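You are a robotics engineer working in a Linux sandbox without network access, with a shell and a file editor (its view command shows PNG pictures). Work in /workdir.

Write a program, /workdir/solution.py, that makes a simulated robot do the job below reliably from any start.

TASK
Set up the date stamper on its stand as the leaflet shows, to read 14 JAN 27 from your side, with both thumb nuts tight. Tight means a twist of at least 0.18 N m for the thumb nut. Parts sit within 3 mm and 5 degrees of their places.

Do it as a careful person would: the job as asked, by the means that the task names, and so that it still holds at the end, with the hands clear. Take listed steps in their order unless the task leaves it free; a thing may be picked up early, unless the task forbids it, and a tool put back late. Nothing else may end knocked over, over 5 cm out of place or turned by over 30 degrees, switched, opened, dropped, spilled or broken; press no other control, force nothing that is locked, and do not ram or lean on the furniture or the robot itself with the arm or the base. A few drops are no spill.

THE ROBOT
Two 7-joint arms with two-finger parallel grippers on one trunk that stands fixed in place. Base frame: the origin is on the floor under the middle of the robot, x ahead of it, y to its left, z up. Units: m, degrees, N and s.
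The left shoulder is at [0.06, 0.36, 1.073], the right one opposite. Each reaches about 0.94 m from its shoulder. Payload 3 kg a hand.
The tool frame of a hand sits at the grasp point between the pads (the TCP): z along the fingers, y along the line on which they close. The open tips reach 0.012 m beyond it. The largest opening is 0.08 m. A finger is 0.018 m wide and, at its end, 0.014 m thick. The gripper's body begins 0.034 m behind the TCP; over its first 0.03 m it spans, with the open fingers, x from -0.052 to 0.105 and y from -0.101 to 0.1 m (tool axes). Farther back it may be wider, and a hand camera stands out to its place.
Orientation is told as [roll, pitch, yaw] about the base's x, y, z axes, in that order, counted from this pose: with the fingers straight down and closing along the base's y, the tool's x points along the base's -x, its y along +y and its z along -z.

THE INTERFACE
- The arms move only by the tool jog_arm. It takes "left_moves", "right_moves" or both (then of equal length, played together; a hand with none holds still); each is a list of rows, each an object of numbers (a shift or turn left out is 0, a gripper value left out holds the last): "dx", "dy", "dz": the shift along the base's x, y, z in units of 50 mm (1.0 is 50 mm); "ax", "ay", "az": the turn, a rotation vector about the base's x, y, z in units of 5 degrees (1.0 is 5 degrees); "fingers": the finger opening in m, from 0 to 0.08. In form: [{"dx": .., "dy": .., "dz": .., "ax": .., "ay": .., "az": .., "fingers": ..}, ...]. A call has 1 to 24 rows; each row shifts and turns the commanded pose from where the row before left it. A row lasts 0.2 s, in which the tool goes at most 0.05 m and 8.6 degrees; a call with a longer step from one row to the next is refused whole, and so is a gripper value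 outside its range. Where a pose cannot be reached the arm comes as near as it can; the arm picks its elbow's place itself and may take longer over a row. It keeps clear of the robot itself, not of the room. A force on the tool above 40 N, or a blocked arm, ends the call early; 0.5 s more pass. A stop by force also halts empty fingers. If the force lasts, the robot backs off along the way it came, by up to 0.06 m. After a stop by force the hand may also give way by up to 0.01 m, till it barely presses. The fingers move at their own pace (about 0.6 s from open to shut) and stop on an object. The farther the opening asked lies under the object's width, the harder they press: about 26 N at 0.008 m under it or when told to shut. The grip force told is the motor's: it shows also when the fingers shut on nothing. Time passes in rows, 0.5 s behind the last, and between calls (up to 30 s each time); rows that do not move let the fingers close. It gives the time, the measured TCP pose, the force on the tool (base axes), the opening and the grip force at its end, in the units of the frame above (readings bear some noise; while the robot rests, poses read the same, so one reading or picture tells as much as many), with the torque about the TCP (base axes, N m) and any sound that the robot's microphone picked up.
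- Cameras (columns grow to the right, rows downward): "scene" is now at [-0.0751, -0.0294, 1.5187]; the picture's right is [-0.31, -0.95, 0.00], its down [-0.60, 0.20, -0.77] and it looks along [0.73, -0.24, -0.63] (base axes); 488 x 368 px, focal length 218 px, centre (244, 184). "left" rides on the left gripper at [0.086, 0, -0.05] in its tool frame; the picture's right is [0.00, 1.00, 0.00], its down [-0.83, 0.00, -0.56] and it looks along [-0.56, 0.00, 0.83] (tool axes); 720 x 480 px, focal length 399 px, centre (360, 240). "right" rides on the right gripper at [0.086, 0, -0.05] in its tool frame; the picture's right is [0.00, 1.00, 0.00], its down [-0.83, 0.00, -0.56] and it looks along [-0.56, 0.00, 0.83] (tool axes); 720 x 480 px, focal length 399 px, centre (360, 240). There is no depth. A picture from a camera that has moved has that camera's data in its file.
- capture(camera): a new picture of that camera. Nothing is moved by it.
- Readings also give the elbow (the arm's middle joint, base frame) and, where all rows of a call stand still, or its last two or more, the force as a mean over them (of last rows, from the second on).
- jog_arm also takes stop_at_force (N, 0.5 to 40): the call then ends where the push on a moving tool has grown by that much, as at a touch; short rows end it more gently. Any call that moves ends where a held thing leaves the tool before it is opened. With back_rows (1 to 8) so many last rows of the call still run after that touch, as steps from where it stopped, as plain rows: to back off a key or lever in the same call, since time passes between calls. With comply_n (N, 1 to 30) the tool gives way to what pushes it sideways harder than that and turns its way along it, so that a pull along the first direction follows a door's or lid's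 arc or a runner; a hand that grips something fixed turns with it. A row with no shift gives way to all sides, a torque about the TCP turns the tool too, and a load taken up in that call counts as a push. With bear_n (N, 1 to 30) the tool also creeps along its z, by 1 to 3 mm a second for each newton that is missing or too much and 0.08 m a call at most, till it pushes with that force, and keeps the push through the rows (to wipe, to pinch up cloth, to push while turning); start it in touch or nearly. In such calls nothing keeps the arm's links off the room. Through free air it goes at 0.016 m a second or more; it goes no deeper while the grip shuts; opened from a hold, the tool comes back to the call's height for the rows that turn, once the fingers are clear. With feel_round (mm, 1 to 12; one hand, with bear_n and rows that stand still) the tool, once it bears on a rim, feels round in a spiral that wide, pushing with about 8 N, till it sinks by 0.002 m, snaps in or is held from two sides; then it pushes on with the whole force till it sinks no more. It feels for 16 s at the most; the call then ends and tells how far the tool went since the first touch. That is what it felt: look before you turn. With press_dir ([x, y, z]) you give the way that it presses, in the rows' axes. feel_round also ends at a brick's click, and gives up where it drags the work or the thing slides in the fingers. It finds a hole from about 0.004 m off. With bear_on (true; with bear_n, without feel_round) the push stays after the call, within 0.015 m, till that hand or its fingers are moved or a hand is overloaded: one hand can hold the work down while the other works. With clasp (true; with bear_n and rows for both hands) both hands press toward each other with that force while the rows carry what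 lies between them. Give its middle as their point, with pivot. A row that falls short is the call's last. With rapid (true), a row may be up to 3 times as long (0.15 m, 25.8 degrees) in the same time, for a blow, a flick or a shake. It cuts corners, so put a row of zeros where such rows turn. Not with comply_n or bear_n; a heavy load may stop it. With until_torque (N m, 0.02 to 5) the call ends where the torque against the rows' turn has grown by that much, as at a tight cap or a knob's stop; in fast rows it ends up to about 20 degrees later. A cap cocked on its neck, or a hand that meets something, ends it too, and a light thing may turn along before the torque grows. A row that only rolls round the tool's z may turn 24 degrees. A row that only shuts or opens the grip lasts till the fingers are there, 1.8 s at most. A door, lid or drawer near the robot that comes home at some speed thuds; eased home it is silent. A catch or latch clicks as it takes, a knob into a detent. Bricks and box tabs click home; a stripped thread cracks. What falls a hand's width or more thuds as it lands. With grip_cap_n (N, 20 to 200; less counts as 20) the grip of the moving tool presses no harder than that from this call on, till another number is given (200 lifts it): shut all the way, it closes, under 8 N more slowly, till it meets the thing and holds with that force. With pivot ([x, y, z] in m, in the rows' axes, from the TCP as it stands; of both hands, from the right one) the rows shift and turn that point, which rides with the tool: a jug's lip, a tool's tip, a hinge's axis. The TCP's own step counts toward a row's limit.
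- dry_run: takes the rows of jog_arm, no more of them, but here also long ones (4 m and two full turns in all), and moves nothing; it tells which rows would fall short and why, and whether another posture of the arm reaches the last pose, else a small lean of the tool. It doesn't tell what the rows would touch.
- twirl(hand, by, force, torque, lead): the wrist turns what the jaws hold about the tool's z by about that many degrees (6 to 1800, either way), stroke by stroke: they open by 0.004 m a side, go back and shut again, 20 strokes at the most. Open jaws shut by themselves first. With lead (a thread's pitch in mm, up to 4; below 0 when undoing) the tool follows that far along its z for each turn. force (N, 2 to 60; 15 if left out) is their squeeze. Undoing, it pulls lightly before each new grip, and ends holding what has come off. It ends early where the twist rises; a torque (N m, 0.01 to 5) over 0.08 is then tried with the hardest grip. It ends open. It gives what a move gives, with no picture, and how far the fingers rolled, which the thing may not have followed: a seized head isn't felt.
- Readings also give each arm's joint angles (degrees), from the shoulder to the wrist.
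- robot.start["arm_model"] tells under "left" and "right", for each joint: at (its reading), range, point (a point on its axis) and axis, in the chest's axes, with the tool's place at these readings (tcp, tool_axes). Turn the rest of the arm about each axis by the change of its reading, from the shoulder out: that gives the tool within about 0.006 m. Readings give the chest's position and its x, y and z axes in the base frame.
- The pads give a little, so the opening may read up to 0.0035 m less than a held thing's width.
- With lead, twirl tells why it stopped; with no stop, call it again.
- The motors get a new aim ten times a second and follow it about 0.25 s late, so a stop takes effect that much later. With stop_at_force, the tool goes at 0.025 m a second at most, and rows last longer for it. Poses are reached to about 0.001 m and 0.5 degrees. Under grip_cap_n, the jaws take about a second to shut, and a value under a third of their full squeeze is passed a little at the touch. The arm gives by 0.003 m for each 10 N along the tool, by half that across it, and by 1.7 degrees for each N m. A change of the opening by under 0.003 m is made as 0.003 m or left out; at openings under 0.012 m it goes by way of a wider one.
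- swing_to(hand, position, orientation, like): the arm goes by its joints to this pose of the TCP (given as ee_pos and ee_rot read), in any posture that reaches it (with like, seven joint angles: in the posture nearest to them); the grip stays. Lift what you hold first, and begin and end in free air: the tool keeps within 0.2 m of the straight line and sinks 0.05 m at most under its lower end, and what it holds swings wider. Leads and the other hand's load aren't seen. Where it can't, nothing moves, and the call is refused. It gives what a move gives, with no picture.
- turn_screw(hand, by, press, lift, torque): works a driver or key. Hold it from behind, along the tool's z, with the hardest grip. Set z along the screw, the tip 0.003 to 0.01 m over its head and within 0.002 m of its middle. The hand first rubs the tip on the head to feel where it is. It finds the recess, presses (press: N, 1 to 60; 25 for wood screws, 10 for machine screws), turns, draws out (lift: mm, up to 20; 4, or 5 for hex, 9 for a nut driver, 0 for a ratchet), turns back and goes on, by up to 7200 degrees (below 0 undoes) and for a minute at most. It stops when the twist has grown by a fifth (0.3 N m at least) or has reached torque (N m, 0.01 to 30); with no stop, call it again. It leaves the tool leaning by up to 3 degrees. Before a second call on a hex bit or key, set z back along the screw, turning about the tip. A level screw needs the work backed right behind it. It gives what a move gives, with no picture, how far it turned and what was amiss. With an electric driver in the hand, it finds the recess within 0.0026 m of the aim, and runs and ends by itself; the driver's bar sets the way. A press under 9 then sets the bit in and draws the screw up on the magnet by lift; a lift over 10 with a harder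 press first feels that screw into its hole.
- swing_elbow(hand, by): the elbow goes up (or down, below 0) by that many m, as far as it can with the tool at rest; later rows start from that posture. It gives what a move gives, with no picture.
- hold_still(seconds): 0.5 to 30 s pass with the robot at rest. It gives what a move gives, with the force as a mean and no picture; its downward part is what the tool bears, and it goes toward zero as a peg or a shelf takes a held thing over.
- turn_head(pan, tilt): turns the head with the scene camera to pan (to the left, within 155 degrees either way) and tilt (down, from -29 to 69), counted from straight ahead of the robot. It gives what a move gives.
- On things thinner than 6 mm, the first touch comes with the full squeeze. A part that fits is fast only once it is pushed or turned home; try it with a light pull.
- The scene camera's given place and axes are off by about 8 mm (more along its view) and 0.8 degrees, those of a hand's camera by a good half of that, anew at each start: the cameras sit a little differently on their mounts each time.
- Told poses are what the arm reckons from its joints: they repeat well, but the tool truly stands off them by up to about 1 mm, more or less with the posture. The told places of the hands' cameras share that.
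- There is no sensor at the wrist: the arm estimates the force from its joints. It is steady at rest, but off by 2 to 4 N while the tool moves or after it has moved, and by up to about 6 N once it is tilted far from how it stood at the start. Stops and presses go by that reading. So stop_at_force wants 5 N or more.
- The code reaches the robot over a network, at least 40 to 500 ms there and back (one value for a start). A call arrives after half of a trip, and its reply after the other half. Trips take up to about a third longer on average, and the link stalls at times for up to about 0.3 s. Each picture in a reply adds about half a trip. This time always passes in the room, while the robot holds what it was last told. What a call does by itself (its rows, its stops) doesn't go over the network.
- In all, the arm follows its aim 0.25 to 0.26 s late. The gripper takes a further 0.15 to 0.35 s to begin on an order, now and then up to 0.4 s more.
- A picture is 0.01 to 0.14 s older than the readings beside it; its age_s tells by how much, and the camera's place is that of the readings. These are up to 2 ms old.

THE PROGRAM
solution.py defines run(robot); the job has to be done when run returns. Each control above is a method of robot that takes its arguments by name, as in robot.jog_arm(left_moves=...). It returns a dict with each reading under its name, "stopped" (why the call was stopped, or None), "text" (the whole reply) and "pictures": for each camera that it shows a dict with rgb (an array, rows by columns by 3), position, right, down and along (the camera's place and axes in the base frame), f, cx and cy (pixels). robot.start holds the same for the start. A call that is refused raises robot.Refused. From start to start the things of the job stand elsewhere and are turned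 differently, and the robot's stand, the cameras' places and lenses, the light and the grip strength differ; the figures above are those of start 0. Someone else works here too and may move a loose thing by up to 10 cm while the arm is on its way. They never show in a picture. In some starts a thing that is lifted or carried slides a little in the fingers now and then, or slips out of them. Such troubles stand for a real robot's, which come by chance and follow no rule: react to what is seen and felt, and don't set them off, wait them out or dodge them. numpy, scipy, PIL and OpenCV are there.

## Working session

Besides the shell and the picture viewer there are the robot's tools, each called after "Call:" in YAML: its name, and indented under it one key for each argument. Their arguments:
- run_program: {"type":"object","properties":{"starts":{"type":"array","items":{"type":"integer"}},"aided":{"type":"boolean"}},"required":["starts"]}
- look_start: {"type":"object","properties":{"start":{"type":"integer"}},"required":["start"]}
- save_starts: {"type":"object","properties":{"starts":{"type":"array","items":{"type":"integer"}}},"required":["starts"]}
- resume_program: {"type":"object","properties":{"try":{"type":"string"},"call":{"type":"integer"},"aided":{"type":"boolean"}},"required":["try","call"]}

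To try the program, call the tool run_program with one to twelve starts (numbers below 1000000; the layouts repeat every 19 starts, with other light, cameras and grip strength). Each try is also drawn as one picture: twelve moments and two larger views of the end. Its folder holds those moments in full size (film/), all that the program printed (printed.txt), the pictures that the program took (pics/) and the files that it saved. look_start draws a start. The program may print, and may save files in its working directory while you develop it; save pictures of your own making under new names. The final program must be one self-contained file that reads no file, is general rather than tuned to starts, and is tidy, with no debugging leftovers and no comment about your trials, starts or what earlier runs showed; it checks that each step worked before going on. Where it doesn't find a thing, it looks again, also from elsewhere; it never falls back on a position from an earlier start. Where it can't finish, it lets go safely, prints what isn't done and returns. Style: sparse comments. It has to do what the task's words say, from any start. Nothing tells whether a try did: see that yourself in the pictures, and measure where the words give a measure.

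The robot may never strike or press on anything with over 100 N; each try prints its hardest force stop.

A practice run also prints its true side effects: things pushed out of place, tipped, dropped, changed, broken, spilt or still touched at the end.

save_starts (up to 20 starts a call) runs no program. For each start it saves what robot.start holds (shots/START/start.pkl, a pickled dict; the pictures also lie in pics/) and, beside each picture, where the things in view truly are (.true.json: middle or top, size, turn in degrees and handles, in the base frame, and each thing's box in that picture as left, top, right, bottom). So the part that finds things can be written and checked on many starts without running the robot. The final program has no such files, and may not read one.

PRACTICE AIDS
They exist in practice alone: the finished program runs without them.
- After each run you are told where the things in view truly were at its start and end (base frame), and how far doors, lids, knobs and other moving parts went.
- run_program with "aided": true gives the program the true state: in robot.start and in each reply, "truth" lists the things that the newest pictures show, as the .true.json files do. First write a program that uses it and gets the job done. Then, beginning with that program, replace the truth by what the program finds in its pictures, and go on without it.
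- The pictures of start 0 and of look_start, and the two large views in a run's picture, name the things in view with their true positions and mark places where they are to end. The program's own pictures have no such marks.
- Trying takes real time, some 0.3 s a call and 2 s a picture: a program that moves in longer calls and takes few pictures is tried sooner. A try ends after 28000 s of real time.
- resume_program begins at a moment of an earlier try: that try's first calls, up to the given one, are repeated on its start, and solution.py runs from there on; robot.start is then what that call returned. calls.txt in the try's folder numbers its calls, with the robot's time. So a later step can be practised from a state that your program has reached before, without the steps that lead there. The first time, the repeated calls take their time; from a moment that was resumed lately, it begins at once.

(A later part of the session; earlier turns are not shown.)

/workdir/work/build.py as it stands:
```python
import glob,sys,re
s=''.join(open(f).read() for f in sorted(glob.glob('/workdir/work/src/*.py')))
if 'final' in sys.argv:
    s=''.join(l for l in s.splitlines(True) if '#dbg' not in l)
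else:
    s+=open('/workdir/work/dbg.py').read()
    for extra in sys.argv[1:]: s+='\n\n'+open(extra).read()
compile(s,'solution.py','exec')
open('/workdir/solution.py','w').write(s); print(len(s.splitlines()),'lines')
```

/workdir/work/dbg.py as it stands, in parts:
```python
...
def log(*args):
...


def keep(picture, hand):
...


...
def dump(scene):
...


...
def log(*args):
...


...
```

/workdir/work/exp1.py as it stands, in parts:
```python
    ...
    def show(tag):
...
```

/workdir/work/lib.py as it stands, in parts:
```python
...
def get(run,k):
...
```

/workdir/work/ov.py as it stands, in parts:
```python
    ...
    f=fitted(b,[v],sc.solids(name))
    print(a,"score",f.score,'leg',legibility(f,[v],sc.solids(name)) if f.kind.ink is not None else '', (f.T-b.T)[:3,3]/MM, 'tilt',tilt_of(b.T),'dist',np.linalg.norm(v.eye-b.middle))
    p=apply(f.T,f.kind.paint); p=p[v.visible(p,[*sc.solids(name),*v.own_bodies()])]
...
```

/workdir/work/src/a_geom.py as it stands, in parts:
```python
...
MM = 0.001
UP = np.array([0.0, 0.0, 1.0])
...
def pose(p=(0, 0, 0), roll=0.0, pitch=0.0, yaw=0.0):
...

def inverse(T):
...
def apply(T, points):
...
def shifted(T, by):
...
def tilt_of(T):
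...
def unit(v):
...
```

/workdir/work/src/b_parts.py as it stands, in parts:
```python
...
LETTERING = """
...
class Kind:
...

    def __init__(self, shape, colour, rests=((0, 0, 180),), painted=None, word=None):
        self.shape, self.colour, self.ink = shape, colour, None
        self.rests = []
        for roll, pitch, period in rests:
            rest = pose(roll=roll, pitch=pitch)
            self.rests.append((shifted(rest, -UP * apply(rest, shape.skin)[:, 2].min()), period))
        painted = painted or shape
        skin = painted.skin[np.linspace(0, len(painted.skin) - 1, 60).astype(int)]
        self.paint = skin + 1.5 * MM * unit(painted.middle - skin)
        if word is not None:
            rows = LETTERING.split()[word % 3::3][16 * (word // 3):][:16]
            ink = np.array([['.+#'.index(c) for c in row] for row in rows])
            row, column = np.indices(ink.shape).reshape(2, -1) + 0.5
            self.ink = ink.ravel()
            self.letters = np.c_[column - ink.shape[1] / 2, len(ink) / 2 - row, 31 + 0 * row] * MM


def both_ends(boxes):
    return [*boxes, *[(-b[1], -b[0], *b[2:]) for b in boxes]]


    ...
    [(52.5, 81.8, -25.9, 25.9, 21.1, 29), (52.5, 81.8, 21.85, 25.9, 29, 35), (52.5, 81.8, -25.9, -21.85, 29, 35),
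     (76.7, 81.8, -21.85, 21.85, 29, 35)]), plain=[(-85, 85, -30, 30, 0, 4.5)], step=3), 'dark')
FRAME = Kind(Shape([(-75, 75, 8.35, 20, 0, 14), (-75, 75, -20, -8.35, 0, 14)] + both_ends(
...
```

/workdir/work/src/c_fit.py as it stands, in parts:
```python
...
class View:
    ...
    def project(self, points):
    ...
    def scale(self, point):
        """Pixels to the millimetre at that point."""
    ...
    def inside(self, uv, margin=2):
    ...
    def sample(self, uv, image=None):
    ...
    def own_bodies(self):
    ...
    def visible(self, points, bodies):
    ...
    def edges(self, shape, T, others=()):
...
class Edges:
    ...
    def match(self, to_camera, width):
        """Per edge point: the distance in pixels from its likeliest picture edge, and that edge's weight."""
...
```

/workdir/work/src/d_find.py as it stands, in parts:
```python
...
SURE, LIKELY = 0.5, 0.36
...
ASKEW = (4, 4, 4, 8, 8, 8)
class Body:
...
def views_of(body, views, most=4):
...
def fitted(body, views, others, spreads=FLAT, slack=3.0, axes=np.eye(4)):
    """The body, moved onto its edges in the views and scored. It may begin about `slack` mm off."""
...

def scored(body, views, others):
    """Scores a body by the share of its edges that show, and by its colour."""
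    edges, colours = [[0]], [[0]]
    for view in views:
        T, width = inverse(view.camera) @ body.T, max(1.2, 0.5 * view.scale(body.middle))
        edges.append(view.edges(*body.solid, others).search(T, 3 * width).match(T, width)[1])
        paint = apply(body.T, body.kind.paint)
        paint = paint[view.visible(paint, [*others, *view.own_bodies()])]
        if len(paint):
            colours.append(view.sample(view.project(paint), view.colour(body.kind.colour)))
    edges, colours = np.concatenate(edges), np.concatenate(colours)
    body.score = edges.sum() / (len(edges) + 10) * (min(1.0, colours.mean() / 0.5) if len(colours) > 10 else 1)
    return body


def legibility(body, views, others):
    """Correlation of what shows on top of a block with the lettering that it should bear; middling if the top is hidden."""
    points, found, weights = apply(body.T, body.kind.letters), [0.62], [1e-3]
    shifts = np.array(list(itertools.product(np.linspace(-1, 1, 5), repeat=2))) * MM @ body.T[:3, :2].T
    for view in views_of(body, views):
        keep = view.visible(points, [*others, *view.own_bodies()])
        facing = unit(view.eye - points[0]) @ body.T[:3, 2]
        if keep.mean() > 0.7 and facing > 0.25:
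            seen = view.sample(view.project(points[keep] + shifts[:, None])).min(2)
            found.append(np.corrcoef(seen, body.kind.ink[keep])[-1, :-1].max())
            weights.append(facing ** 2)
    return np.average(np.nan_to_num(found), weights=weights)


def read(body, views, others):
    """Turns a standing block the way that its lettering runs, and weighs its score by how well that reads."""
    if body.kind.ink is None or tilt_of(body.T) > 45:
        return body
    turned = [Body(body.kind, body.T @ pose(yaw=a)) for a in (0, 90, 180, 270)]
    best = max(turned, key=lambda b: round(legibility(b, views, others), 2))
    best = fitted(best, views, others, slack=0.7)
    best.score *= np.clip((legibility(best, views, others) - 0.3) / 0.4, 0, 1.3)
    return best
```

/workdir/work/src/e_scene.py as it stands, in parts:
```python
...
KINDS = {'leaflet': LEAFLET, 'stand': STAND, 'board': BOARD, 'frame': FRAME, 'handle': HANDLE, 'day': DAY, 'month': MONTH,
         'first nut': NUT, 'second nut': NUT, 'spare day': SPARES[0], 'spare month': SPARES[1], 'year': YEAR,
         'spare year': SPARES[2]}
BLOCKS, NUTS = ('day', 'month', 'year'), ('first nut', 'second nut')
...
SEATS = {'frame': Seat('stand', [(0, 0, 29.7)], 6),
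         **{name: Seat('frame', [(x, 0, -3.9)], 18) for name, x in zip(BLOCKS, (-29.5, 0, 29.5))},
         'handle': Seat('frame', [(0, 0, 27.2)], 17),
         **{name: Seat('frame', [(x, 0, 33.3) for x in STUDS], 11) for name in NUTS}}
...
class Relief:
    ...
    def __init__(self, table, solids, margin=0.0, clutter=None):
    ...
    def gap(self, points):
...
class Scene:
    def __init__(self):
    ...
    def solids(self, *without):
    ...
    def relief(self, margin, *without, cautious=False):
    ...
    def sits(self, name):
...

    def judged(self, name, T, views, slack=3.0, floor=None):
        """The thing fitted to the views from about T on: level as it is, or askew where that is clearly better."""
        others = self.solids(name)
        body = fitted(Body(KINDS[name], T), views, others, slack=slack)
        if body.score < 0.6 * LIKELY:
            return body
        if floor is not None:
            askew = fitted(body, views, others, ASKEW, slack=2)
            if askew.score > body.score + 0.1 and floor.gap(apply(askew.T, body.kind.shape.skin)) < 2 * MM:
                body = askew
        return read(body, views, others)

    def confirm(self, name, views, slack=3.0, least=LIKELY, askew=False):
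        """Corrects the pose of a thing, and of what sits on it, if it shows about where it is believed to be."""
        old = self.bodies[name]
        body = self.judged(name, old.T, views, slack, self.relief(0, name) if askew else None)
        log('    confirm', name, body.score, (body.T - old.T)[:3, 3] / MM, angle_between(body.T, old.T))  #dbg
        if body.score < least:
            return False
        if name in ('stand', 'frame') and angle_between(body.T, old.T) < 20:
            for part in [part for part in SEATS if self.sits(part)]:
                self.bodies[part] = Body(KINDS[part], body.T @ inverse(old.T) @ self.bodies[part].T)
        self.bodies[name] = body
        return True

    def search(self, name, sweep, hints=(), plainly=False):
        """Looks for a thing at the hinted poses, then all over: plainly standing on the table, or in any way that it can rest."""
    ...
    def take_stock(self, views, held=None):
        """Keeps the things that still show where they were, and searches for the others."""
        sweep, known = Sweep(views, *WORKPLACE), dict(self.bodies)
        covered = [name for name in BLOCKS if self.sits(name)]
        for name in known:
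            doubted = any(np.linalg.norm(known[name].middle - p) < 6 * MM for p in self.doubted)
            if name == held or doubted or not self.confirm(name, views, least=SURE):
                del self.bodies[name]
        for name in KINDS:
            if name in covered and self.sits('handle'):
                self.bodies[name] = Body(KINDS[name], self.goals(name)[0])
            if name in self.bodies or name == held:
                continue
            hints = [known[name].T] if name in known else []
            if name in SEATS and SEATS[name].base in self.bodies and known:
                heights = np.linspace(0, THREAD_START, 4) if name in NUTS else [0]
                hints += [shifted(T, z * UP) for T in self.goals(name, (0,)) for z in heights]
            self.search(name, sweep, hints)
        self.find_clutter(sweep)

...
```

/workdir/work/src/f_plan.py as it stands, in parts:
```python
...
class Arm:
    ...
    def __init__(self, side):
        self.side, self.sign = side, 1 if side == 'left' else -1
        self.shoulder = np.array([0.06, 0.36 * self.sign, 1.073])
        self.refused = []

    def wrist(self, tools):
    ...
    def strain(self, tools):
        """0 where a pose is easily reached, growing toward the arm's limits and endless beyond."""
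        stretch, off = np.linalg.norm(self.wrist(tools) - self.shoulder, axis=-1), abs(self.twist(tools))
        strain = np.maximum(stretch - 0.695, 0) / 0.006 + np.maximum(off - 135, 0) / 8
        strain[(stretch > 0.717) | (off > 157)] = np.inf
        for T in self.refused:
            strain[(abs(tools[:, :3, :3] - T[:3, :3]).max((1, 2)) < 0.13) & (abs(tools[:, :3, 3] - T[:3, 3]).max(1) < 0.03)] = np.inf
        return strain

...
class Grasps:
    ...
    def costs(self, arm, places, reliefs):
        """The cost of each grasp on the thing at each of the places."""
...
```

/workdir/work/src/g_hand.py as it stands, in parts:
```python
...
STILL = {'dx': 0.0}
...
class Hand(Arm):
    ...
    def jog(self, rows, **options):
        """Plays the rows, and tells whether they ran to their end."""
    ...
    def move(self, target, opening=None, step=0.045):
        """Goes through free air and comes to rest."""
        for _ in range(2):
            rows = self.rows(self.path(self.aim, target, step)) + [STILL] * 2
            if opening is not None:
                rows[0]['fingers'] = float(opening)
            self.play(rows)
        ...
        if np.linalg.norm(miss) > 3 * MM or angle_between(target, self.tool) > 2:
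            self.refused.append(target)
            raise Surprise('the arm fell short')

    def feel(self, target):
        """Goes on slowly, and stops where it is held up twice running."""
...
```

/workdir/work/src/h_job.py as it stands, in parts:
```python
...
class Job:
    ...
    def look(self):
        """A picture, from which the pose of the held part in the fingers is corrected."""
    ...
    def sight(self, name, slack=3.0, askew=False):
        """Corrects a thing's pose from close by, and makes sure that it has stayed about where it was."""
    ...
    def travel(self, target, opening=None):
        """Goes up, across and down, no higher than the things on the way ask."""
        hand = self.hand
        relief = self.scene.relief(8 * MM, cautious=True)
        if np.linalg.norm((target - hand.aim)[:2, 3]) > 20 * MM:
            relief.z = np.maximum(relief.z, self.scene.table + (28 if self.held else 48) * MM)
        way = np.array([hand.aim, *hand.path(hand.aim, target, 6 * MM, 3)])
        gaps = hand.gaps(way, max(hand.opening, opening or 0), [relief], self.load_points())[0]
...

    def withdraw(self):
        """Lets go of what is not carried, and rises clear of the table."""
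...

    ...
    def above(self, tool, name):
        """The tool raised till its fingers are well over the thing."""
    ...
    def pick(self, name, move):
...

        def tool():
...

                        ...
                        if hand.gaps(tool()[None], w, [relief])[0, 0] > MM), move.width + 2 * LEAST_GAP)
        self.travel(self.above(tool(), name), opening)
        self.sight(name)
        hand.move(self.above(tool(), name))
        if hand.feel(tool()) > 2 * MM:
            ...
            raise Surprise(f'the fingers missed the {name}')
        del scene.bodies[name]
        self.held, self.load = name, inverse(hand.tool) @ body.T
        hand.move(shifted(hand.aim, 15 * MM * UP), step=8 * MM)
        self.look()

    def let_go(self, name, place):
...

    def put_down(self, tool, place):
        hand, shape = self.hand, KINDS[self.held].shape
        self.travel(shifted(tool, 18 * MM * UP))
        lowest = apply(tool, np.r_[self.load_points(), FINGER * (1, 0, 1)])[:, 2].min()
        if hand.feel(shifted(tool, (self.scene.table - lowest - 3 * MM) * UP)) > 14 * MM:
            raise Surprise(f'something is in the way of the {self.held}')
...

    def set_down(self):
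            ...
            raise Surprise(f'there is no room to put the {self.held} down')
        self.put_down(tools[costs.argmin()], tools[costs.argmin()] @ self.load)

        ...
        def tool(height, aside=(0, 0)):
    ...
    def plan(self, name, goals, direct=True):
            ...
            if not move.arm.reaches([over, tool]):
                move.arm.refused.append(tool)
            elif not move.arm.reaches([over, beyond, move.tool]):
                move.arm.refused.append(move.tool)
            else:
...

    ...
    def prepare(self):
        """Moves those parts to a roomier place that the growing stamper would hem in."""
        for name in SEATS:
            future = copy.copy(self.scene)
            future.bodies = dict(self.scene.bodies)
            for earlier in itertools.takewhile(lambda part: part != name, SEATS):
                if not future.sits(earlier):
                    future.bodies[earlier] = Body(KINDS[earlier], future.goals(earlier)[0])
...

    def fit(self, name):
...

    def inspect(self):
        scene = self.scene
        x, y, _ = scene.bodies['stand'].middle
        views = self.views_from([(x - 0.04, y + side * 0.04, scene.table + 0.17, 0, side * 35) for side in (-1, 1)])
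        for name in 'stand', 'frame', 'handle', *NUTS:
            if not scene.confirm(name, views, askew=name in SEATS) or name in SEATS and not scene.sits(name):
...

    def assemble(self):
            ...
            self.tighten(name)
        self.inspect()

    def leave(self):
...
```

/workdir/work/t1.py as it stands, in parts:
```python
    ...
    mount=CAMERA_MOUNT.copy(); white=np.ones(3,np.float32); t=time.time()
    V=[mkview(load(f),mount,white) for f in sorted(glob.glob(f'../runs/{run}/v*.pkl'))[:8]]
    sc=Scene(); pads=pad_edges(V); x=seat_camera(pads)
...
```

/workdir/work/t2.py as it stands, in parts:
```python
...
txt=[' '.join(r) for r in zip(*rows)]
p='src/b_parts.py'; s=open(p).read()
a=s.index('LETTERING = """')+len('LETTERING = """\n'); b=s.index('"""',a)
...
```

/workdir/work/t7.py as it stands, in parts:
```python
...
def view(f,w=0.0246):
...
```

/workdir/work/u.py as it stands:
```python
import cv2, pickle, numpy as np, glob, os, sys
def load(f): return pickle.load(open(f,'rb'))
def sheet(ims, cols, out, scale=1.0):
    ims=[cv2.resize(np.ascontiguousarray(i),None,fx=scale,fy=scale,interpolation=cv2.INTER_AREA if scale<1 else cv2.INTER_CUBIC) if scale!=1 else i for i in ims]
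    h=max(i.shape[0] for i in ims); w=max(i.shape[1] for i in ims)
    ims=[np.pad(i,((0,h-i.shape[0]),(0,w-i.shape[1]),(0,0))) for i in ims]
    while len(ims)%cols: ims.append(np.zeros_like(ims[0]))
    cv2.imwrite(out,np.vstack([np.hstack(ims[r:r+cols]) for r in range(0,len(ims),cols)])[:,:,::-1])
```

```bash
cd /workdir/work; cat > t12.py <<'E'
from lib import *
import glob
RIV={'day':'spare day','month':'spare month','year':'spare year'}; RIV.update({v:k for k,v in RIV.items()})
def leg(kind,T,view,others,sig):
    points=apply(T,kind.letters); keep=view.visible(points,[*others,*view.own_bodies()])
    facing=unit(view.eye-points[0])@T[:3,2]
    if keep.mean()<0.7 or facing<0.25: return np.nan
    shifts=np.array(list(itertools.product(np.linspace(-1,1,5),repeat=2)))*MM@T[:3,:2].T
    seen=np.vstack([view.sample(view.project(points+shifts[:,None])).min(2),kind.ink]).reshape(26,16,-1)
    if sig: seen=seen-ndimage.gaussian_filter(seen,(0,sig,sig))
    return np.nan_to_num(np.corrcoef(seen.reshape(26,-1)[:,keep])[-1,:-1]).max()
rows=[]
for run in ['018_start0']+['020_start%d'%k for k in range(1,7)]:
    n=len(glob.glob(f'../runs/{run}/v*.pkl'))
    d9,_,j9,sc9=get(run,8)
    for k in range(min(n,60)):
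        d,v,j,sc=get(run,k)
        if k<8: v.mount=d9['mount']; v.white=d9['white']; sc=sc9
        for name in RIV:
            if name not in sc.bodies or tilt_of(sc.bodies[name].T)>30: continue
            b=sc.bodies[name]; others=sc.solids(name)
            if not v.inside(v.project(b.middle)): continue
            if np.isnan(leg(b.kind,b.T,v,others,0)): continue
            e=v.edges(*b.solid,others); T=inverse(v.camera)@b.T
            if e.search(T,6).match(T,2)[1].mean()<0.35: continue
            r=[[leg(kind,b.T@pose(yaw=a),v,others,sig) for kind in (b.kind,KINDS[RIV[name]]) for a in (0,90,180,270)] for sig in (0,3,2)]
            rows.append((run,k,name,v.scale(b.middle),np.array(r)))
pickle.dump(rows,open('leg.pkl','wb'))
for name in RIV:
    R=np.array([r[4] for r in rows if r[2]==name])
    for i,sig in enumerate((0,3,2)):
        own=R[:,i,0]; oth=np.nanmax(R[:,i,1:],1)
        print(name,len(R),'sig',sig,'own pct',np.percentile(own,[0,5,25,50,90]),'other',np.percentile(oth,[50,90,100]),'margin',np.percentile(own-oth,[0,5,25,50]))
for r in rows:
    if r[4][2,0]<0.6 or r[4][2,0]<np.nanmax(r[4][2,1:])+0.05: print(r[:3],round(r[3],1),r[4][0,0].round(2),r[4][2])
E
python3 t12.py
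```

```text
day 126 sig 0 own pct [0.19 0.81 0.93 0.95 0.97] other [0.78 0.81 0.82] margin [-0.06  0.12  0.14  0.16]
day 126 sig 3 own pct [0.49 0.87 0.92 0.93 0.95] other [0.73 0.75 0.77] margin [0.03 0.17 0.19 0.21]
day 126 sig 2 own pct [0.57 0.84 0.88 0.9  0.93] other [0.68 0.7  0.71] margin [0.07 0.18 0.21 0.23]
month 74 sig 0 own pct [0.54 0.66 0.87 0.91 0.95] other [0.5  0.56 0.61] margin [0.17 0.26 0.35 0.41]
month 74 sig 3 own pct [0.63 0.76 0.86 0.89 0.94] other [0.46 0.49 0.53] margin [0.22 0.3  0.39 0.43]
month 74 sig 2 own pct [0.61 0.7  0.83 0.87 0.92] other [0.47 0.5  0.51] margin [0.25 0.3  0.37 0.41]
year 81 sig 0 own pct [0.81 0.83 0.9  0.93 0.95] other [0.49 0.51 0.66] margin [0.21 0.31 0.43 0.44]
year 81 sig 3 own pct [0.8  0.82 0.89 0.91 0.94] other [0.58 0.62 0.68] margin [0.2  0.23 0.29 0.34]
year 81 sig 2 own pct [0.74 0.76 0.86 0.89 0.92] other [0.53 0.57 0.67] margin [0.2  0.23 0.31 0.36]
spare day 100 sig 0 own pct [0.52 0.81 0.94 0.95 0.96] other [0.78 0.8  0.81] margin [0.03 0.14 0.15 0.17]
spare day 100 sig 3 own pct [0.76 0.84 0.91 0.92 0.94] other [0.73 0.76 0.78] margin [0.12 0.14 0.17 0.2 ]
spare day 100 sig 2 own pct [0.75 0.82 0.87 0.89 0.92] other [0.68 0.71 0.73] margin [0.13 0.15 0.19 0.21]
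spare month 82 sig 0 own pct [0.45 0.89 0.92 0.94 0.95] other [0.54 0.59 0.6 ] margin [0.03 0.32 0.37 0.4 ]
spare month 82 sig 3 own pct [0.8  0.86 0.9  0.92 0.94] other [0.43 0.46 0.48] margin [0.4  0.42 0.47 0.49]
spare month 82 sig 2 own pct [0.8  0.83 0.86 0.89 0.92] other [0.36 0.39 0.41] margin [0.44 0.45 0.5  0.53]
spare year 49 sig 0 own pct [0.77 0.83 0.89 0.91 0.94] other [0.48 0.5  0.53] margin [0.35 0.35 0.41 0.43]
spare year 49 sig 3 own pct [0.77 0.84 0.89 0.91 0.93] other [0.51 0.52 0.53] margin [0.34 0.34 0.38 0.4 ]
spare year 49 sig 2 own pct [0.74 0.82 0.88 0.9  0.92] other [0.48 0.49 0.5 ] margin [0.34 0.36 0.39 0.42]
('020_start4', 35, 'day') 3.4 0.19 [0.59 0.29 0.43 0.24 0.51 0.3  0.39 0.21]
('020_start4', 45, 'day') 3.4 0.19 [0.58 0.31 0.4  0.26 0.49 0.3  0.37 0.24]
('020_start4', 55, 'day') 3.4 0.19 [0.57 0.34 0.43 0.29 0.51 0.33 0.4  0.26]
```

```bash
cd /workdir/work; git init -q . 2>/dev/null; git add src dbg.py build.py >/dev/null 2>&1; git -c user.name=a -c user.email=a@b commit -qm "first complete" ; cat > ed.py <<'E'
def sub(f,a,b):
    f='/workdir/work/src/'+f
    s=open(f).read(); assert s.count(a)==1,(f,a,s.count(a)); open(f,'w').write(s.replace(a,b))
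def cut(f,a,b,new):
    f='/workdir/work/src/'+f
    s=open(f).read(); assert s.count(a)==1,(f,a,s.count(a)); i=s.index(a); j=s.index(b,i+1) if b else len(s); open(f,'w').write(s[:i]+new+s[j:])
E
python3 - <<'E'
from ed import *
cut('d_find.py','def scored(body',None,'''def scored(body, views, others):
    """Scores a body by the share of its edges that show."""
    edges = []
    for view in views:
        T, width = inverse(view.camera) @ body.T, max(1.2, 0.5 * view.scale(body.middle))
        edges.extend(view.edges(*body.solid, others).search(T, 3 * width).match(T, width)[1])
    body.score = sum(edges) / (len(edges) + 10) / body.kind.contrast
    return body


def colouring(body, views, others):
    """How well a body shows its colour: 0 to 1."""
    paint, matches = apply(body.T, body.kind.paint), []
    for view in views_of(body, views):
        seen = paint[view.visible(paint, [*others, *view.own_bodies()])]
        if len(seen):
            matches.extend(view.sample(view.project(seen), view.colour(body.kind.colour)))
    return min(1.0, np.mean(matches) / 0.5) if len(matches) > 10 else 1.0


def legibility(body, views, others):
    """Correlations of what shows on top of a block with its own word and with its rival's; middling if the top is hidden."""
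    points, found, weights = apply(body.T, body.kind.letters), [(0.6, 0.0)], [1e-3]
    shifts = np.array(list(itertools.product(np.linspace(-1, 1, 5), repeat=2))) * MM @ body.T[:3, :2].T
    for view in views_of(body, views):
        keep = view.visible(points, [*others, *view.own_bodies()])
        facing = unit(view.eye - points[0]) @ body.T[:3, 2]
        if keep.mean() > 0.7 and facing > 0.25:
            seen = view.sample(view.project(points + shifts[:, None])).min(2)
            patches = np.r_[body.kind.ink, seen.reshape(-1, *body.kind.ink.shape[1:])]
            patches = patches - ndimage.gaussian_filter(patches, (0, 2.5, 2.5))
            found.append(np.corrcoef(patches.reshape(len(patches), -1)[:, keep])[:2, 2:].max(1))
            weights.append(facing ** 2)
    return np.average(np.nan_to_num(found), 0, weights)


def read(body, views, others):
    """A standing block turned the way that its lettering runs, and how well that reads: 0 for the wrong word."""
    if body.kind.ink is None or tilt_of(body.T) > 45:
        return body, 1.0
    turned = [Body(body.kind, body.T @ pose(yaw=a), body.score) for a in (0, 90, 180, 270)]
    own, rival = np.array([legibility(b, views, others) for b in turned]).T
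    own[0] += 0.02
    best = fitted(turned[own.argmax()], views, others, slack=0.7) if own.argmax() else body
    return best, 0.0 if rival.max() > max(own.max(), 0.7) else np.clip((own.max() - 0.25) / 0.45, 0.01, 1.3)
''')
cut('b_parts.py','    def __init__(self, shape, colour, rests','def both_ends','''    def __init__(self, shape, colour, rests=((0, 0, 180),), painted=None, word=None, contrast=1.0):
        self.shape, self.colour, self.contrast, self.ink = shape, colour, contrast, None
        self.rests = []
        for roll, pitch, period in rests:
            rest = pose(roll=roll, pitch=pitch)
            self.rests.append((shifted(rest, -UP * apply(rest, shape.skin)[:, 2].min()), period))
        painted = painted or shape
        skin = painted.skin[np.linspace(0, len(painted.skin) - 1, 60).astype(int)]
        self.paint = skin + 1.5 * MM * unit(painted.middle - skin)
        if word is not None:
            ink = np.array([['.+#'.index(c) for c in row] for row in LETTERING.split()[word % 3::3]], float)
            self.ink = np.roll(np.split(ink, 2), word // 3, 0)
            _, rows, columns = self.ink.shape
            row, column = np.indices((rows, columns)).reshape(2, -1) + 0.5
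            self.letters = np.c_[column - columns / 2, rows / 2 - row, 31 + 0 * row] * MM


''')
sub('b_parts.py',"step=3), 'dark')","step=3), 'dark', contrast=0.75)")
cut('e_scene.py','    def judged(self','        log(','''    def judged(self, name, T, views, slack=3.0, floor=None, known=False):
        """The thing fitted to the views from about T on: level as it is, or askew where that is clearly better.

        A known thing is judged by its edges alone, since glare may hide its colour and lettering."""
        others = self.solids(name)
        body = fitted(Body(KINDS[name], T), views, others, slack=slack)
        colour = 1.0 if known else colouring(body, views, others)
        if body.score * colour < 0.6 * LIKELY:
            return Body(body.kind, T, 0.0)
        if floor is not None:
            askew = fitted(body, views, others, ASKEW, slack=2)
            if askew.score > body.score + 0.1 and floor.gap(apply(askew.T, body.kind.shape.skin)) < 2 * MM:
                body = askew
        body, lettering = read(body, views, others)
        body.score *= lettering > 0 if known else colour * lettering
        return body

    def confirm(self, name, views, slack=3.0, askew=False, known=True):
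        """Corrects the pose of a thing, and of what sits on it, if it shows about where it is believed to be."""
        old = self.bodies[name]
        body = self.judged(name, old.T, views, slack, self.relief(0, name) if askew else None, known)
''')
sub('e_scene.py',"if body.score < least:","if body.score < (LIKELY if known else SURE):")
sub('e_scene.py',"self.confirm(name, views, least=SURE)","self.confirm(name, views, known=False)")

# shunned poses
sub('f_plan.py',"        self.refused = []\n","        self.shunned = []\n")
cut('f_plan.py',"        for T in self.refused:","        return strain",'''        for T, cost in self.shunned:
            strain[(abs(tools[:, :3, :3] - T[:3, :3]).max((1, 2)) < 0.13) & (abs(tools[:, :3, 3] - T[:3, 3]).max(1) < 0.03)] += cost
''')
sub('g_hand.py',"self.refused.append(target)","self.shunned.append((target, np.inf))")
sub('h_job.py',"move.arm.refused.append(tool)","move.arm.shunned.append((tool, np.inf))")
sub('h_job.py',"move.arm.refused.append(move.tool)","move.arm.shunned.append((move.tool, np.inf))")
sub('h_job.py','''        self.travel(self.above(tool(), name), opening)
        self.sight(name)
''','''        hand.shunned.append((tool(), 4))
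        self.travel(self.above(tool(), name), opening)
        self.sight(name)
''')
sub('h_job.py','''        del scene.bodies[name]
        self.held, self.load = name, inverse(hand.tool) @ body.T
        hand.move(shifted(hand.aim, 15 * MM * UP), step=8 * MM)
        self.look()
''','''        del scene.bodies[name], hand.shunned[-1]
        self.held, self.load, grasp = name, inverse(hand.tool) @ body.T, hand.aim
        try:
            hand.move(shifted(grasp, 15 * MM * UP), step=8 * MM)
            self.look()
        except Surprise:
            if self.still_holding():
                hand.feel(grasp)
            self.held, scene.bodies[name] = None, body
            raise
''')
sub('h_job.py','''        hand = self.hand
        if self.held and hand.opening < 4 * MM:
            self.held = None
        if not self.held and 4 * MM < hand.opening < 0.07:
''','''        hand = self.hand
        if not self.still_holding() and 4 * MM < hand.opening < 0.07:
''')
sub('h_job.py','''    def withdraw(self):''','''    def still_holding(self):
        if self.held:
            self.hand.jog([STILL] * 6)
            self.held = self.held if self.hand.opening > 4 * MM else None
        return self.held is not None

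    def withdraw(self):''')
sub('h_job.py','''    def put_down(self, tool, place):
        hand, shape = self.hand, KINDS[self.held].shape
        self.travel(shifted(tool, 18 * MM * UP))
''','''    def put_down(self, tool, place, leeway=14 * MM):
        hand, shape = self.hand, KINDS[self.held].shape
        self.travel(shifted(tool, (leeway + 4 * MM) * UP))
''')
sub('h_job.py',"* UP)) > 14 * MM:","* UP)) > leeway:")
sub('h_job.py',"self.put_down(tools[costs.argmin()], tools[costs.argmin()] @ self.load)","self.put_down(tools[costs.argmin()], tools[costs.argmin()] @ self.load, leeway=0.07)")
sub('h_job.py','''    def inspect(self):
        scene = self.scene''','''    def inspect(self, names):
        scene = self.scene''')
sub('h_job.py',"for name in 'stand', 'frame', 'handle', *NUTS:","for name in 'stand', 'frame', *names:")
sub('h_job.py',"        self.inspect()\n","        self.inspect(['handle', *NUTS])\n")
sub('h_job.py','''        for name in SEATS:
            self.fit(name)
''','''        for name in SEATS:
            if name == 'handle' and not self.scene.sits(name):
                self.inspect(BLOCKS)
            self.fit(name)
''')
E
sed -i 's/legibility(f,\[v\],sc.solids(name)) if/legibility(f,[v],sc.solids(name)).round(2) if/' ov.py
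python3 build.py; python3 t1.py ../runs/020_start2 ../runs/020_start4 2>&1 | cut -c1-520; python3 - <<'E'
from lib import *
for run,k,n in ('020_start2',49,'month'),('020_start4',55,'day'),('020_start4',17,'stand'):
    d,v,j,sc=get(run,k); print(sc.confirm(n,[v]))
E
```

```text
1603 lines
../runs/020_start2 17s table 0.7307 front 0.550 leaflet 0.61 916,-309 t61; stand 0.64 771,-296 t0; board 0.55 699,-94 t0; frame 0.62 578,-240 t0; handle 0.55 772,-540 t0; day 0.72 650,-301 t0; month 0.62 868,-35 t0; first nut 0.58 592,-425 t0; second nut 0.58 615,-577 t0; spare day 0.62 672,-150 t0; spare month 0.70 727,-95 t0; year 0.66 767,61 t0; spare year 0.65 672,-40 t0;
../runs/020_start4 19s table 0.7294 front 0.550 leaflet 0.73 901,-254 t61; stand 0.78 734,-314 t0; board 0.61 700,-94 t0; frame 0.66 625,-305 t0; handle 0.63 734,-556 t0; day 0.84 598,-110 t0; month 0.62 794,-189 t83; first nut 0.67 572,-294 t0; second nut 0.67 711,-448 t0; spare day 0.71 673,-150 t0; spare month 0.82 728,-95 t0; year 0.80 789,27 t0; spare year 0.72 673,-40 t0;
    confirm month 0.5953268360031726 [0.05 1.33 0.  ] 0.8098493066804942
True
    confirm day 0.6851995439364341 [-0.4  -0.07  0.  ] 1.3348318777029378
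True
    confirm stand 0.4706060801644589 [-0.49 -0.6  -0.01] 0.013039258033528211
Truebash: git: command not found
```

```bash
cd /workdir/work; mkdir -p bak; cp -r src bak/src_a; python3 build.py; grep -n "self.inspect\|still_holding\|shunned" src/*.py | cut -c1-140
```

```text
1603 lines
src/f_plan.py:20:        self.shunned = []
src/f_plan.py:45:        for T, cost in self.shunned:
src/g_hand.py:67:            self.shunned.append((target, np.inf))
src/h_job.py:123:    def still_holding(self):
src/h_job.py:132:        if not self.still_holding() and 4 * MM < hand.opening < 0.07:
src/h_job.py:160:        hand.shunned.append((tool(), 4))
src/h_job.py:174:        del scene.bodies[name], hand.shunned[-1]
src/h_job.py:180:            if self.still_holding():
src/h_job.py:269:                move.arm.shunned.append((tool, np.inf))
src/h_job.py:271:                move.arm.shunned.append((move.tool, np.inf))
src/h_job.py:399:                self.inspect(BLOCKS)
src/h_job.py:406:        self.inspect(['handle', *NUTS])
```

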